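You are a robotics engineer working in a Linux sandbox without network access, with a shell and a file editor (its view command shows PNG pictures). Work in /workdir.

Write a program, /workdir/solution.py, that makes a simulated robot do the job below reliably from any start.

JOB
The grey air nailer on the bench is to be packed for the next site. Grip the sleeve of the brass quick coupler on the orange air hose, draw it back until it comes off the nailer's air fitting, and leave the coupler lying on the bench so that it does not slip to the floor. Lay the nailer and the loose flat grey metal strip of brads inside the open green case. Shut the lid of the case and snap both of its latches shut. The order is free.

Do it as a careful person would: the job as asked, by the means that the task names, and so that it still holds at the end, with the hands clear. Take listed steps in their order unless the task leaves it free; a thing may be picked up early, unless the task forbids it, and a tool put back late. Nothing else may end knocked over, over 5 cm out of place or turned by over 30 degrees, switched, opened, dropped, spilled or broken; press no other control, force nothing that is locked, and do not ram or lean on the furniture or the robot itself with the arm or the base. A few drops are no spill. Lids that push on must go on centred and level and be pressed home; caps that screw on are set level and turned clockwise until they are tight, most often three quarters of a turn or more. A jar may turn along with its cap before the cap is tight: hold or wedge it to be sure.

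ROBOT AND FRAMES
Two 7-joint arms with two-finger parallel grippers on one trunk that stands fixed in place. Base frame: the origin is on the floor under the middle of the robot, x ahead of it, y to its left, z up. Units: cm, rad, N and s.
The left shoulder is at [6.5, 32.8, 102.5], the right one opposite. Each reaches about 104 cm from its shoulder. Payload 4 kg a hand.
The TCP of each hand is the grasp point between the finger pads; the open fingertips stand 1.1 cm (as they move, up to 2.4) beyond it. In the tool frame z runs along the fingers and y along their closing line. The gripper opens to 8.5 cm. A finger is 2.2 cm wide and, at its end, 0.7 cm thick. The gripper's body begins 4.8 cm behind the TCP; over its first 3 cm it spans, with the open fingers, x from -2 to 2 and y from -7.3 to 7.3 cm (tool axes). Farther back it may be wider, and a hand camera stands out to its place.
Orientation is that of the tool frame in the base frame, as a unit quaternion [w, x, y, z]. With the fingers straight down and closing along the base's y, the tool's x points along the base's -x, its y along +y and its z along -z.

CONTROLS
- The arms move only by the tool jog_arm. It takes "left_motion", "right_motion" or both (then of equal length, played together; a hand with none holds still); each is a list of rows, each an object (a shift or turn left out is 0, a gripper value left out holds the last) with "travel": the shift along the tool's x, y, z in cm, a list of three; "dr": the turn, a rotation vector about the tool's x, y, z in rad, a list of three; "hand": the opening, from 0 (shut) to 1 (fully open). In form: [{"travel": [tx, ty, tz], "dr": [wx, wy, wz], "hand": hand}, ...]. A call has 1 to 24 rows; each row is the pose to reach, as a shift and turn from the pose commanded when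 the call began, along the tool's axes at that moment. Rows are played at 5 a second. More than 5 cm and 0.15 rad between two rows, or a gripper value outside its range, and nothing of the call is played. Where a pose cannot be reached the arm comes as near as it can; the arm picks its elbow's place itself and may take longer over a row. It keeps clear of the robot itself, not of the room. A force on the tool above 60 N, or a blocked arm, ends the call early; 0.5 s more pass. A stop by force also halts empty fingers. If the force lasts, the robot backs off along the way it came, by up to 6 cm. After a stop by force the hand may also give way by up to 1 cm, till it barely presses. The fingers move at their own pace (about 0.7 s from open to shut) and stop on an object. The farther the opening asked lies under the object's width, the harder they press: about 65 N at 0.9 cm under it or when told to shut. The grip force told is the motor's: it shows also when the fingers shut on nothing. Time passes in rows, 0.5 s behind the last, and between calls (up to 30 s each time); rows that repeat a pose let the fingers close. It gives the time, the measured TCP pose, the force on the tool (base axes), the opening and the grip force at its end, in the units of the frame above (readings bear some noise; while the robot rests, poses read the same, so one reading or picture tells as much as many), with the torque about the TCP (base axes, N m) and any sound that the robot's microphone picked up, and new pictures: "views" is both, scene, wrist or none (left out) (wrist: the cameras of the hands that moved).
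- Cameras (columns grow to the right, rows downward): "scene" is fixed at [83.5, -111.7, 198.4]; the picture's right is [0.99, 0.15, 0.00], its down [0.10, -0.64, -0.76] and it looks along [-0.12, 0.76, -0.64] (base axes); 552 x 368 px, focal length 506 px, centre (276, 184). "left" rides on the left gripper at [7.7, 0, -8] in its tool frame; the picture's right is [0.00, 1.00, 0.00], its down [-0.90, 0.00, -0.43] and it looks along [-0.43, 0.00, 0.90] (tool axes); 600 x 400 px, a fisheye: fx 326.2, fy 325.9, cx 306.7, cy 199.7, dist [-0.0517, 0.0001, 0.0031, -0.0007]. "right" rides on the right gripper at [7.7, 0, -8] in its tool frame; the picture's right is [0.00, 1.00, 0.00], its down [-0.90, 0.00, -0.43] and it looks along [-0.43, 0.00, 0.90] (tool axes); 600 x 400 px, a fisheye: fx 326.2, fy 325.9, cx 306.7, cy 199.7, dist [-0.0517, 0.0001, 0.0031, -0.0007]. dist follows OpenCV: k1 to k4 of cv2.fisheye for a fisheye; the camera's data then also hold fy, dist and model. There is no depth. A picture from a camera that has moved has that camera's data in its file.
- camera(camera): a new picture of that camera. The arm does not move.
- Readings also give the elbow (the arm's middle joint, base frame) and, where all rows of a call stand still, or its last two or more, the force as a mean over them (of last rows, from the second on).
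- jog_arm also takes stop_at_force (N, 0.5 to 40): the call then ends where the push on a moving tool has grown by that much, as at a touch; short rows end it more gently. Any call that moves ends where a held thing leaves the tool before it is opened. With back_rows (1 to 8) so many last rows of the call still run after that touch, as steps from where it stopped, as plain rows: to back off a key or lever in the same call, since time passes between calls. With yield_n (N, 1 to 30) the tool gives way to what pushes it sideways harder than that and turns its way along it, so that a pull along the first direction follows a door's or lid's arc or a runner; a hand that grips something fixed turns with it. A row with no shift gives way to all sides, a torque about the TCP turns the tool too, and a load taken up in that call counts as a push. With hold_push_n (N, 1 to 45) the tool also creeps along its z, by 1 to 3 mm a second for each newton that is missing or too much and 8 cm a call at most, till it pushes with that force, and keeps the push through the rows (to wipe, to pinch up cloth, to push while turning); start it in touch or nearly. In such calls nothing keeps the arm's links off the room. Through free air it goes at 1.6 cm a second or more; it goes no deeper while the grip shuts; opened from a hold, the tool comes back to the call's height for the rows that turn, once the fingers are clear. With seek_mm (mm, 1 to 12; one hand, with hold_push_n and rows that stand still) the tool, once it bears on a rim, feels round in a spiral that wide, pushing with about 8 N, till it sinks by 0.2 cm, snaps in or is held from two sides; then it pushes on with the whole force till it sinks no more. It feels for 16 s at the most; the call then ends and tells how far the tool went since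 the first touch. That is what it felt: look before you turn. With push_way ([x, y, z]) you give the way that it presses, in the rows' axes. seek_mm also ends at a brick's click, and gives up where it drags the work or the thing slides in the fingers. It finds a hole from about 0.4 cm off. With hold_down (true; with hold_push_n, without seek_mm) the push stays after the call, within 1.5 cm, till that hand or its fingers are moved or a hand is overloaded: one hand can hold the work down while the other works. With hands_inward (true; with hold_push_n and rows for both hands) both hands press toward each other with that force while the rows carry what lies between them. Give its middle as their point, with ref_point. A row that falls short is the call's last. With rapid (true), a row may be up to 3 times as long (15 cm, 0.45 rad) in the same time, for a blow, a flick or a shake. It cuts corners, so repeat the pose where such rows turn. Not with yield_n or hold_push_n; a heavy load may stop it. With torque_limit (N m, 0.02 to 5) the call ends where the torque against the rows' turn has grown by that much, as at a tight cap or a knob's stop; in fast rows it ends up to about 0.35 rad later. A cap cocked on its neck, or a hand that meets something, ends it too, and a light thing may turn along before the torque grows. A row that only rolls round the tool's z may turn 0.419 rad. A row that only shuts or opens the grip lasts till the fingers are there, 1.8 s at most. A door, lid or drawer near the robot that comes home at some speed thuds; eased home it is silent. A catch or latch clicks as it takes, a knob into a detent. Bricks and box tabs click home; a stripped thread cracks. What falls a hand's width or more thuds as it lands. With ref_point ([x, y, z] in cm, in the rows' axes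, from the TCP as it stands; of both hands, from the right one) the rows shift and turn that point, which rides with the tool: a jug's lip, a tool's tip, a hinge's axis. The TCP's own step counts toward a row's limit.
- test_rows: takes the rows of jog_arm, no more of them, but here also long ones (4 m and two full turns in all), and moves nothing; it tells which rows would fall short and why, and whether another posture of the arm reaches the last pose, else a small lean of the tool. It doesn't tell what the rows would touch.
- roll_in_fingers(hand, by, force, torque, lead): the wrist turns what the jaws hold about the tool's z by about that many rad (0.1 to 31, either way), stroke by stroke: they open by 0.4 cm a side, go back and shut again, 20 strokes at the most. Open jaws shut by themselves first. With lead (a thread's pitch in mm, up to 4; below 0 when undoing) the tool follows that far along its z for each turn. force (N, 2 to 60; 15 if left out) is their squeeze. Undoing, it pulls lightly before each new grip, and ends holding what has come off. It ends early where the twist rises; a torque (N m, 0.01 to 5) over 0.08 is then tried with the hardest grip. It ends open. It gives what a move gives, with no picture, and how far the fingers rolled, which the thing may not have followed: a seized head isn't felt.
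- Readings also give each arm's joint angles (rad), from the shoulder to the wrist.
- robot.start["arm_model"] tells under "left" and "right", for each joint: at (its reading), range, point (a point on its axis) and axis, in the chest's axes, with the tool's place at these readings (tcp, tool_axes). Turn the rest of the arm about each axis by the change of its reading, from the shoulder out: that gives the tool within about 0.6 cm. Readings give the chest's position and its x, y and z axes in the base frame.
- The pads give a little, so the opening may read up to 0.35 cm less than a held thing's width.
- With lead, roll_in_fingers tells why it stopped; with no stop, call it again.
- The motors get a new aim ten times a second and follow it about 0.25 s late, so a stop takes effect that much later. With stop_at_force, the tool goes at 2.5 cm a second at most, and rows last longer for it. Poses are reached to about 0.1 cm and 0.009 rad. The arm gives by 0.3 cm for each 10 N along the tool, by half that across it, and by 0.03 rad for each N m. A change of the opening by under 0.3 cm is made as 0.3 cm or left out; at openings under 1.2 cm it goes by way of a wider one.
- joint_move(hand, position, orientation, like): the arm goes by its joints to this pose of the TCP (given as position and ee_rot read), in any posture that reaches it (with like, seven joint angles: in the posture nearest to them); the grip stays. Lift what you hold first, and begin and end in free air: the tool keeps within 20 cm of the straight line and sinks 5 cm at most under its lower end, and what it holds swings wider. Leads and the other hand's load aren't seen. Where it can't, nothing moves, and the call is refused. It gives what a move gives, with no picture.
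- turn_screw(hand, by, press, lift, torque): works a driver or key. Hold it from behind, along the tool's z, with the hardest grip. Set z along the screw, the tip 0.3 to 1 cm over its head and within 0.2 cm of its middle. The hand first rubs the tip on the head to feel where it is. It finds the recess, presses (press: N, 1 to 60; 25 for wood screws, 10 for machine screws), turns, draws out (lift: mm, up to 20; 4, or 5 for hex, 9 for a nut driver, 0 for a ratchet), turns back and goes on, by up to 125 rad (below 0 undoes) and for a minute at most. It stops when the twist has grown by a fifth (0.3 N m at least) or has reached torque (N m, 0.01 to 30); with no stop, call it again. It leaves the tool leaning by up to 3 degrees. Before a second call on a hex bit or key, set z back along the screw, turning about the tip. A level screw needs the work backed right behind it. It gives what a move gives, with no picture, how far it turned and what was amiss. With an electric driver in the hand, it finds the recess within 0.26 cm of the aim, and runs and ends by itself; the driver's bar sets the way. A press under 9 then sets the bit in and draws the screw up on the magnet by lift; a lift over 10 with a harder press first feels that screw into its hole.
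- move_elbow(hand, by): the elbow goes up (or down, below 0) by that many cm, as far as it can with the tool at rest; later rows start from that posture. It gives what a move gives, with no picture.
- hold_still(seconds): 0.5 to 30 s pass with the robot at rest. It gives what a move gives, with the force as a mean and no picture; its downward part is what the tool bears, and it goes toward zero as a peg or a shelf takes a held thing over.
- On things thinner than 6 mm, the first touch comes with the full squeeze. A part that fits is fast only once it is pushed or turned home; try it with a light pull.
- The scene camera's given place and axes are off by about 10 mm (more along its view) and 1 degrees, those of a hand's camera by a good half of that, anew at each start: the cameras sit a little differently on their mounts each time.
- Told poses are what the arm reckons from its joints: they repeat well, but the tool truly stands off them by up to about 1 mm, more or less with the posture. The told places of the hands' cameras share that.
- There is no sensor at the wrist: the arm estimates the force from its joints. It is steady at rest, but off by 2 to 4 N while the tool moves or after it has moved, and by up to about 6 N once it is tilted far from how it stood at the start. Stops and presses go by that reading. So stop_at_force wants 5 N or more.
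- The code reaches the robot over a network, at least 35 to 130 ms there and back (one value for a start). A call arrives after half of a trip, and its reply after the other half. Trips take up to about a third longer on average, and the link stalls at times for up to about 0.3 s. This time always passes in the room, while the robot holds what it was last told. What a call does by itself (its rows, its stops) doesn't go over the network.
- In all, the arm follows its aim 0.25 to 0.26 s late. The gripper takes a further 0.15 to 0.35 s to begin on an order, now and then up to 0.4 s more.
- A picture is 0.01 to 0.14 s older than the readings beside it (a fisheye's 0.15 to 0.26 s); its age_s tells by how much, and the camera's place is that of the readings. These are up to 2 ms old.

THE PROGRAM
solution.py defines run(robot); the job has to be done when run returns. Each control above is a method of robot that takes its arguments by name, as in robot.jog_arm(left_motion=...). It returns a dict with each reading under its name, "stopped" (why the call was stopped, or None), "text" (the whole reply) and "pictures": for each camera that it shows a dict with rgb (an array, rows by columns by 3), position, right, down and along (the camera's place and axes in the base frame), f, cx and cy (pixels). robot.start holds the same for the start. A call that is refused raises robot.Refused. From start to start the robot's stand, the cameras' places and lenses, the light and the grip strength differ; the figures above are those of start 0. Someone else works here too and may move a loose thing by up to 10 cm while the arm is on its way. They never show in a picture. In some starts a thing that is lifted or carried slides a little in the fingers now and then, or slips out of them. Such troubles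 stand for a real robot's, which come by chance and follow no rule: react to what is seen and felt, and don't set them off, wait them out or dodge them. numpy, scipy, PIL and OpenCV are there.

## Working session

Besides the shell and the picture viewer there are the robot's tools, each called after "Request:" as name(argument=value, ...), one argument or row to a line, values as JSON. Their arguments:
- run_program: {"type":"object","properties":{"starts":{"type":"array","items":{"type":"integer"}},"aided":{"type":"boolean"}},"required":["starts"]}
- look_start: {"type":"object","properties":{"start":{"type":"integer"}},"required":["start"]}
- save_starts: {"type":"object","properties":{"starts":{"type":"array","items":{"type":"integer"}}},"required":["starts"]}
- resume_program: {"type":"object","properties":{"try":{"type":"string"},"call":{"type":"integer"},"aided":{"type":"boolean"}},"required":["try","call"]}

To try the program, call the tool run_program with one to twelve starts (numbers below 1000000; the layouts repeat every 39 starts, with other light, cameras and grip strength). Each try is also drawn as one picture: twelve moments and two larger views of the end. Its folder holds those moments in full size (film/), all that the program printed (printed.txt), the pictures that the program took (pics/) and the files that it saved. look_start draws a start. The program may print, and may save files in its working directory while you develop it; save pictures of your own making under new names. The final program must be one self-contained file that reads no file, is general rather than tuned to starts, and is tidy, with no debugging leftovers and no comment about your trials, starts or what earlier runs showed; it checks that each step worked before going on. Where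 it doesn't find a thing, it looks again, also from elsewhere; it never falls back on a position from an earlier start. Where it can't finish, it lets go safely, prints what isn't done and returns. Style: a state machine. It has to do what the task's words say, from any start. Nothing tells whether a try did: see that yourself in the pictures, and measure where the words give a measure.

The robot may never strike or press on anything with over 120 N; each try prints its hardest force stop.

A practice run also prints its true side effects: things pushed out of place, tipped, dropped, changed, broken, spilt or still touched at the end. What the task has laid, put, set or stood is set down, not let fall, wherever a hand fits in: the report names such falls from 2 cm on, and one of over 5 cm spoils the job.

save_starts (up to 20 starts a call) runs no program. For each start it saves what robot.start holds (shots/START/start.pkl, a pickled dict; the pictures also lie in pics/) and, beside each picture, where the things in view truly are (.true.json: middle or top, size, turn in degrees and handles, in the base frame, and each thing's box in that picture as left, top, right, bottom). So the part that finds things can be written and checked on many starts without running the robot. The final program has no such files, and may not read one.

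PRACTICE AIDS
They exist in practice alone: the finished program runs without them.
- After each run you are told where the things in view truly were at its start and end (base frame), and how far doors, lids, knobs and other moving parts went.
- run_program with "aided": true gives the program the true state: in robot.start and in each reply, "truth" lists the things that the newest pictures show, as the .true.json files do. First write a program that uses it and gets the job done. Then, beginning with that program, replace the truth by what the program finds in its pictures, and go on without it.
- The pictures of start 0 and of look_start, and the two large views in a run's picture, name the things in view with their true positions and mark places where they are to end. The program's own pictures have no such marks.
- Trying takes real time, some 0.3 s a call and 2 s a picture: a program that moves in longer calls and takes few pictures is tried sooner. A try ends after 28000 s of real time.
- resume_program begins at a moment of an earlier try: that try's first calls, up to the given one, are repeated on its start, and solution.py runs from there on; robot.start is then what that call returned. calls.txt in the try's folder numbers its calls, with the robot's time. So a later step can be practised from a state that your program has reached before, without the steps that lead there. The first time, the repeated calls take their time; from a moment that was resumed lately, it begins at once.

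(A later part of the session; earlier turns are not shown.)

View /workdir/view/retry496622.png

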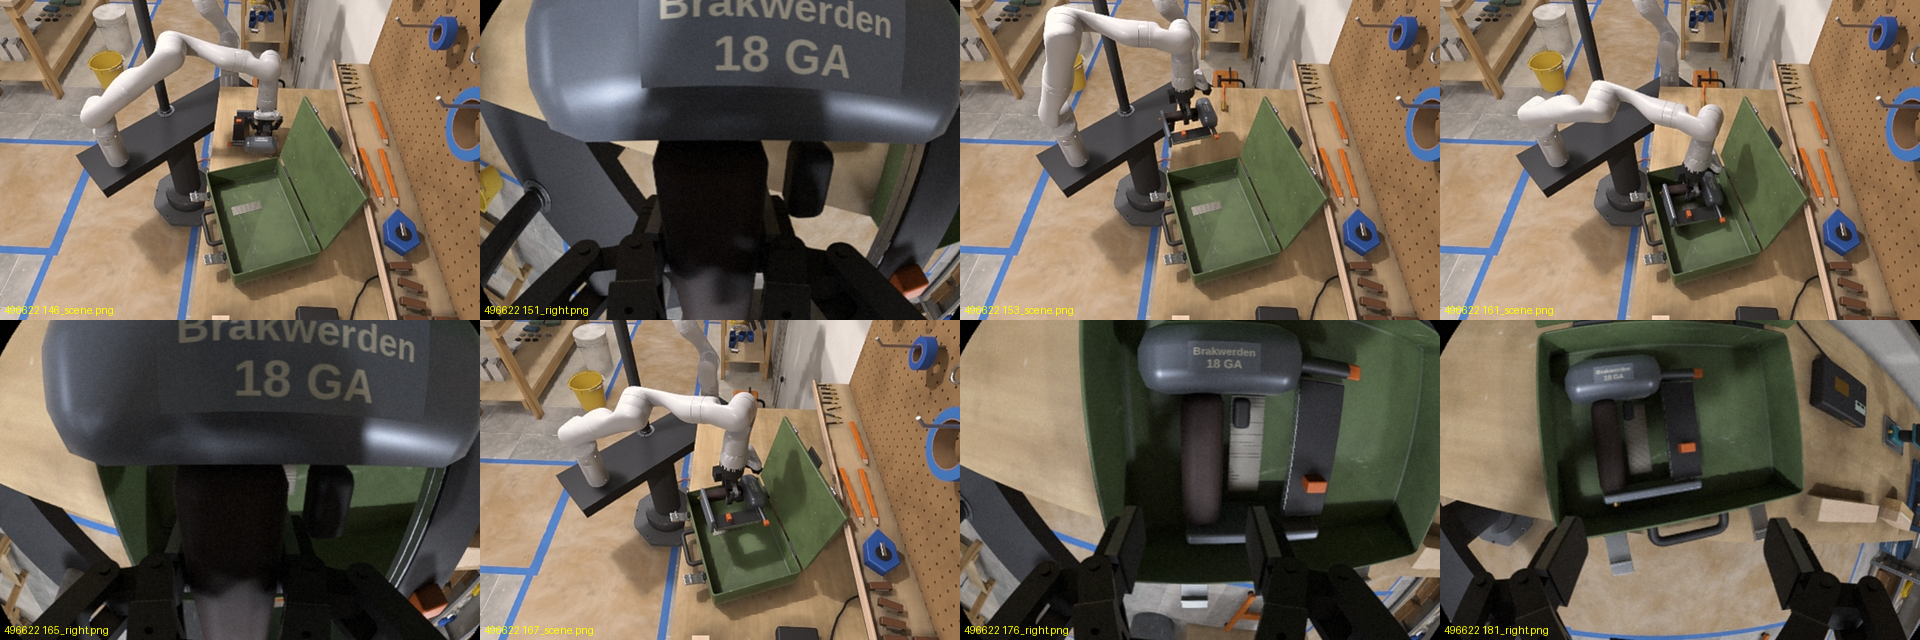

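View /workdir/view/inside039.png

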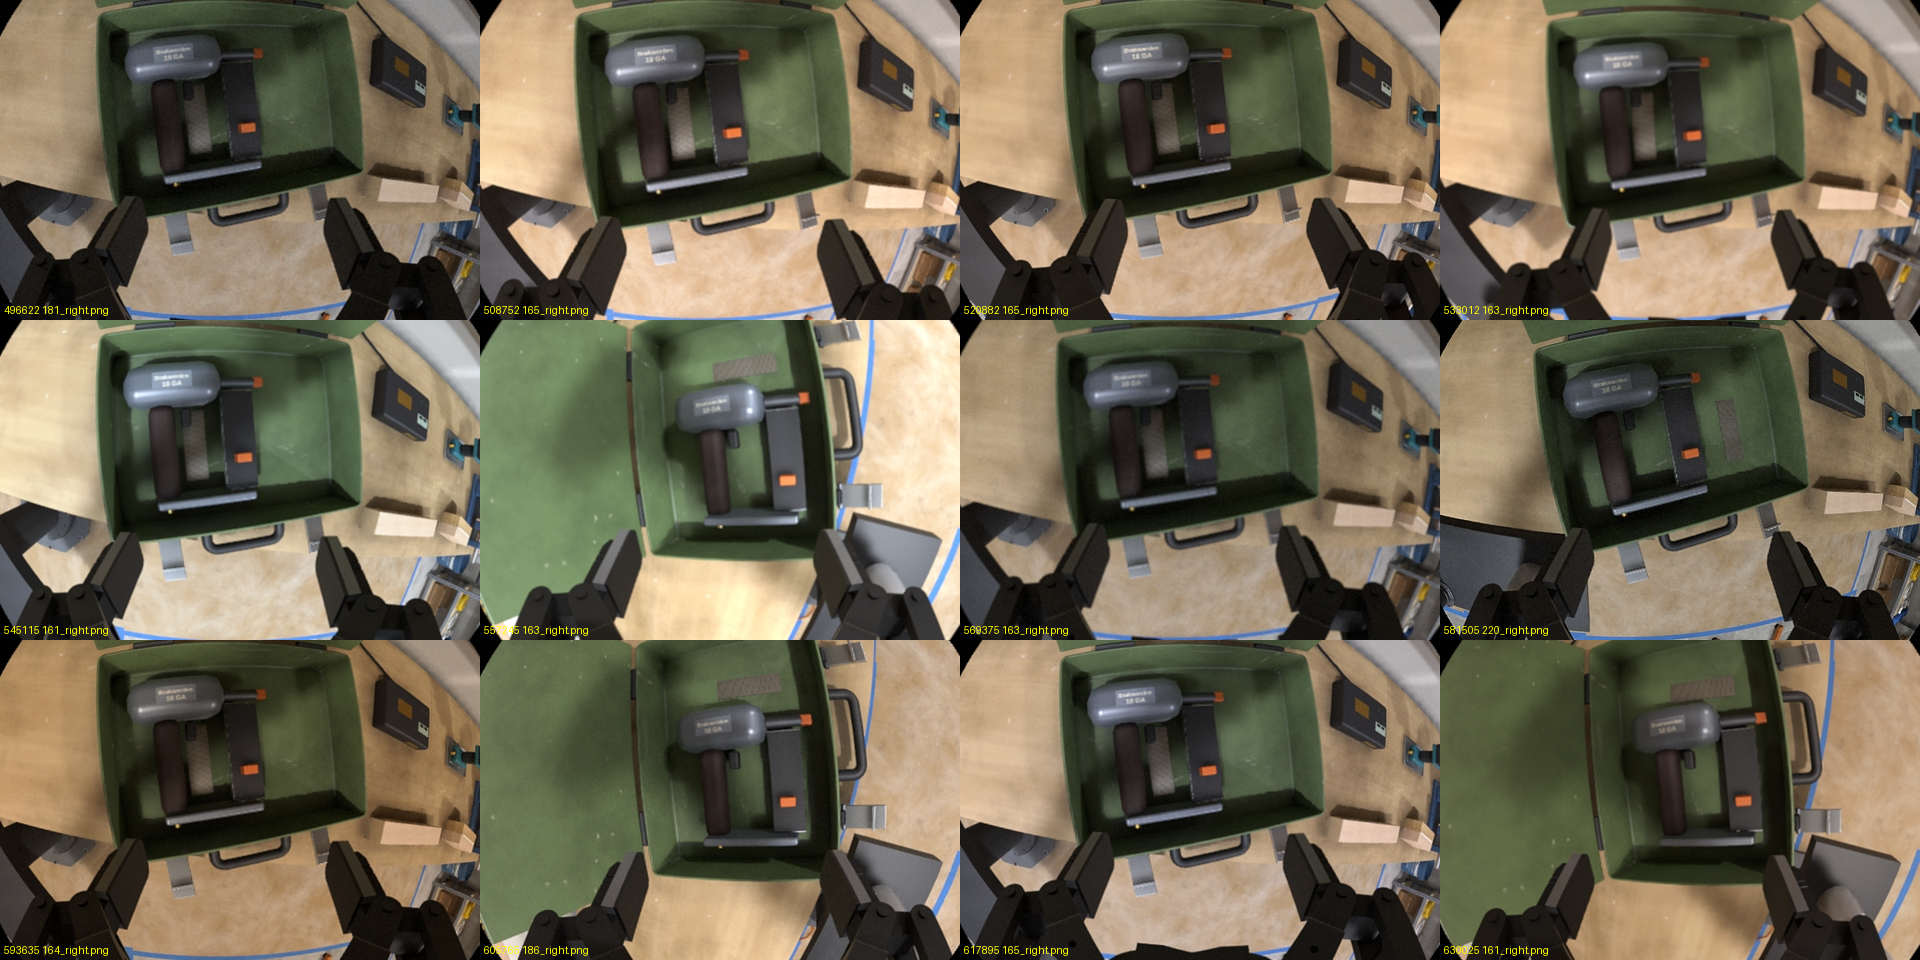

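View /workdir/view/inside038.png

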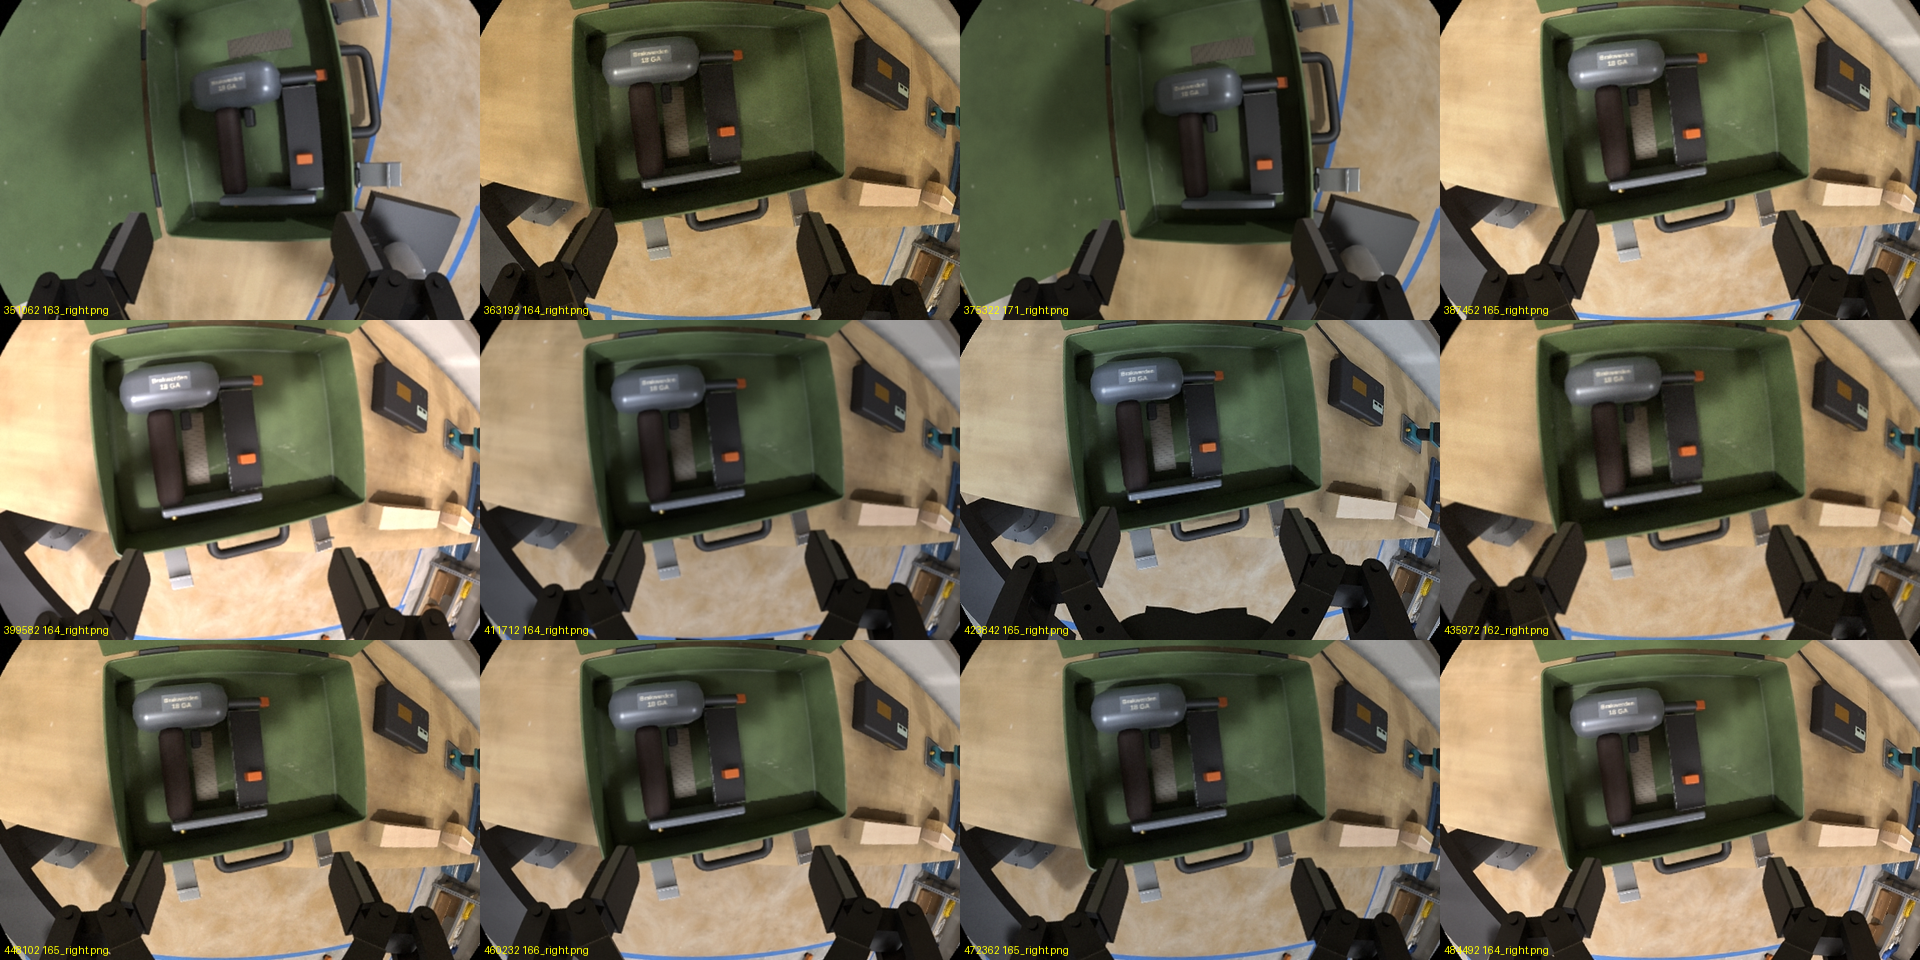

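```bash
cd /workdir && sed -n 474,530p solution.py; python3 - <<'EOF'
import glob, hashlib
for r in sorted(glob.glob('runs/03[89]_*')):
    fs=sorted(glob.glob(r+'/pics/*.png'))[3:]
    print(r[-6:], hashlib.md5(open(r+'/solution.py','rb').read()).hexdigest()[:6], ''.join(f.split('_')[-1][0] for f in fs))
EOF
```

```text
    def move(self, *waypoints, stride=4.0, twist=0.13, opening=None, touch=None):
        """Goes straight from waypoint to waypoint. With touch (N), tells whether it met something."""
        ahead = list(waypoints)
        while ahead:
            start = last = self.pose
            rows, ahead_at_row, slack = [], [], 2.5 + 0.1 * norm(self.force)
            while ahead and len(rows) < 20:
                last, *rest = last.steps_to(ahead[0], stride, twist)
                rows.append({'travel': start.local(last.p).tolist(), 'dr': start.twist_to(last).tolist()})
                ahead_at_row.append(ahead)
                ahead = ahead if rest else ahead[1:]
            if opening is not None:
                rows[0]['hand'] = opening / WIDEST
            stopped = self.jog(rows, **({'stop_at_force': touch} if touch else {})) or ''
            self.check_load()
            if 'as much as was asked' in stopped:
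                return True
            if 'left the tool' in stopped:
                ahead = ahead_at_row[int(re.search(r'row (\d+)', stopped)[1]) - 1]
                continue
            check(not stopped, stopped)
            check(norm(self.pose.p - last.p) < slack, f'the {self.name} hand fell short')
        return False

    def shift(self, by, **options):
        return self.move(self.pose + by, **options)

    def grip(self, opening):
        self.load = None
        self.jog([{'hand': opening / WIDEST}] * 2)

    def take(self, name, width, squeeze=WIDEST):
        """Shuts the fingers on a thing of this width, to so many cm under it."""
        self.grip(max(width - squeeze, 0))
        self.load = name, width
        self.check_load()

    def check_load(self):
        if self.load:
            name, width = self.load
            check(abs(self.opening - width) < 0.15 * width and self.reading('gripper_force') > 4,
                  f'the {name} is not between the fingers')

    def lower(self, goal, slack=0.9):
        """Goes down through the goal till it touches. Tells whether that was at about the goal's height."""
        for force in (6, 9):
            met = self.move(goal + -2 * slack * UP, touch=force)
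            if not met or self.pose.p[2] < goal.p[2] + slack:
                return met
        return False

    def bear_down(self, force):
        """Pushes along the fingers with this force, and keeps it up while the other hand works."""
        stopped = self.jog([{}] * 10, hold_push_n=force, hold_down=True)
        check(not stopped, stopped)

    def swing(self, posture):
351062 62d840 srrrrrrrrrrrsrrsrrrlsrssrrssrssrssrsrsrsrsl
363192 62d840 srrrrrrrrrrrsrrsrrrlsrssrrssrssrssrsrsrsrsl
375322 62d840 ssrrrrrrrrrrrrrsrrsrrrlsrssrrssrssrssrsrsrsrsl
387452 62d840 srrrrrrrrrrrsrrsrrrlsrssrrssrssrssrsrsrsrsl
399582 62d840 srrrrrrrrrrrsrrsrrrlsrssrrssrssrssrsrsrsrsl
411712 62d840 srrrrrrrrrrrsrrsrrrlsrssrrssrssrssrsrsrsrsl
423842 62d840 srrrrrrrrrrrsrrsrrrlsrssrrssrssrssrsrsrsrsl
435972 62d840 srrrrrrrrrrrsrrsrrrlsrssrrssrssrssrsrsrsrsl
448102 62d840 srrrrrrrrrrrsrrsrrrlsrssrrssrssrssrsrsrsrsl
460232 62d840 srrrrrrrrrrrsrrsrrrlsrssrrssrssrssrsrsrsrsl
472362 62d840 srrrrrrrrrrrsrrsrrrlsrssrrssrssrssrsrsrsrsl
484492 62d840 srrrrrrrrrrrsrrsrrrlsrssrrssrssrssrsrsrsrsl
496622 62d840 srrrrrrrrrrrsrrsrrrlsrsssrssrrssrssrssrsrsrsrsl
508752 62d840 srrrrrrrrrrrsrrsrrrlsrssrrssrssrssrsrsrsrsl
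520882 62d840 srrrrrrrrrrrsrrsrrrlsrssrrssrssrssrsrsrsrsl
533012 62d840 srrrrrrrrrrrsrrsrrrlsrssrrssrssrssrsrsrsrsl
545115 62d840 srrrrrrrrrrrsrrsrrrlsrssrrssrssrssrsrsrsrsl
557245 62d840 srrrrrrrrrrrsrrsrrrlsrssrrssrssrssrsrsrsrsl
569375 62d840 srrrrrrrrrrrsrrsrrrlsrssrrssrssrssrsrsrsrsl
581505 62d840 srrrrrrrrrrrsrrsrrrlsrsrrrsrsrrrsrssrrssrssrssrsrsrsrsl
593635 62d840 srrrrrrrrrrrsrrsrrrlsrssrrssrssrssrsrsrsrsl
605765 62d840 ssrrrrrrrrrrrrrrrrrsrrsrrrlsrssrrssrssrssrsrsrsrsl
617895 62d840 srrrrrrrrrrrsrrsrrrlsrssrrssrssrssrsrsrsrsl
630025 62d840 srrrrrrrrrrrsrrsrrrlsrssrrssrssrssrsrsrsrsl
```

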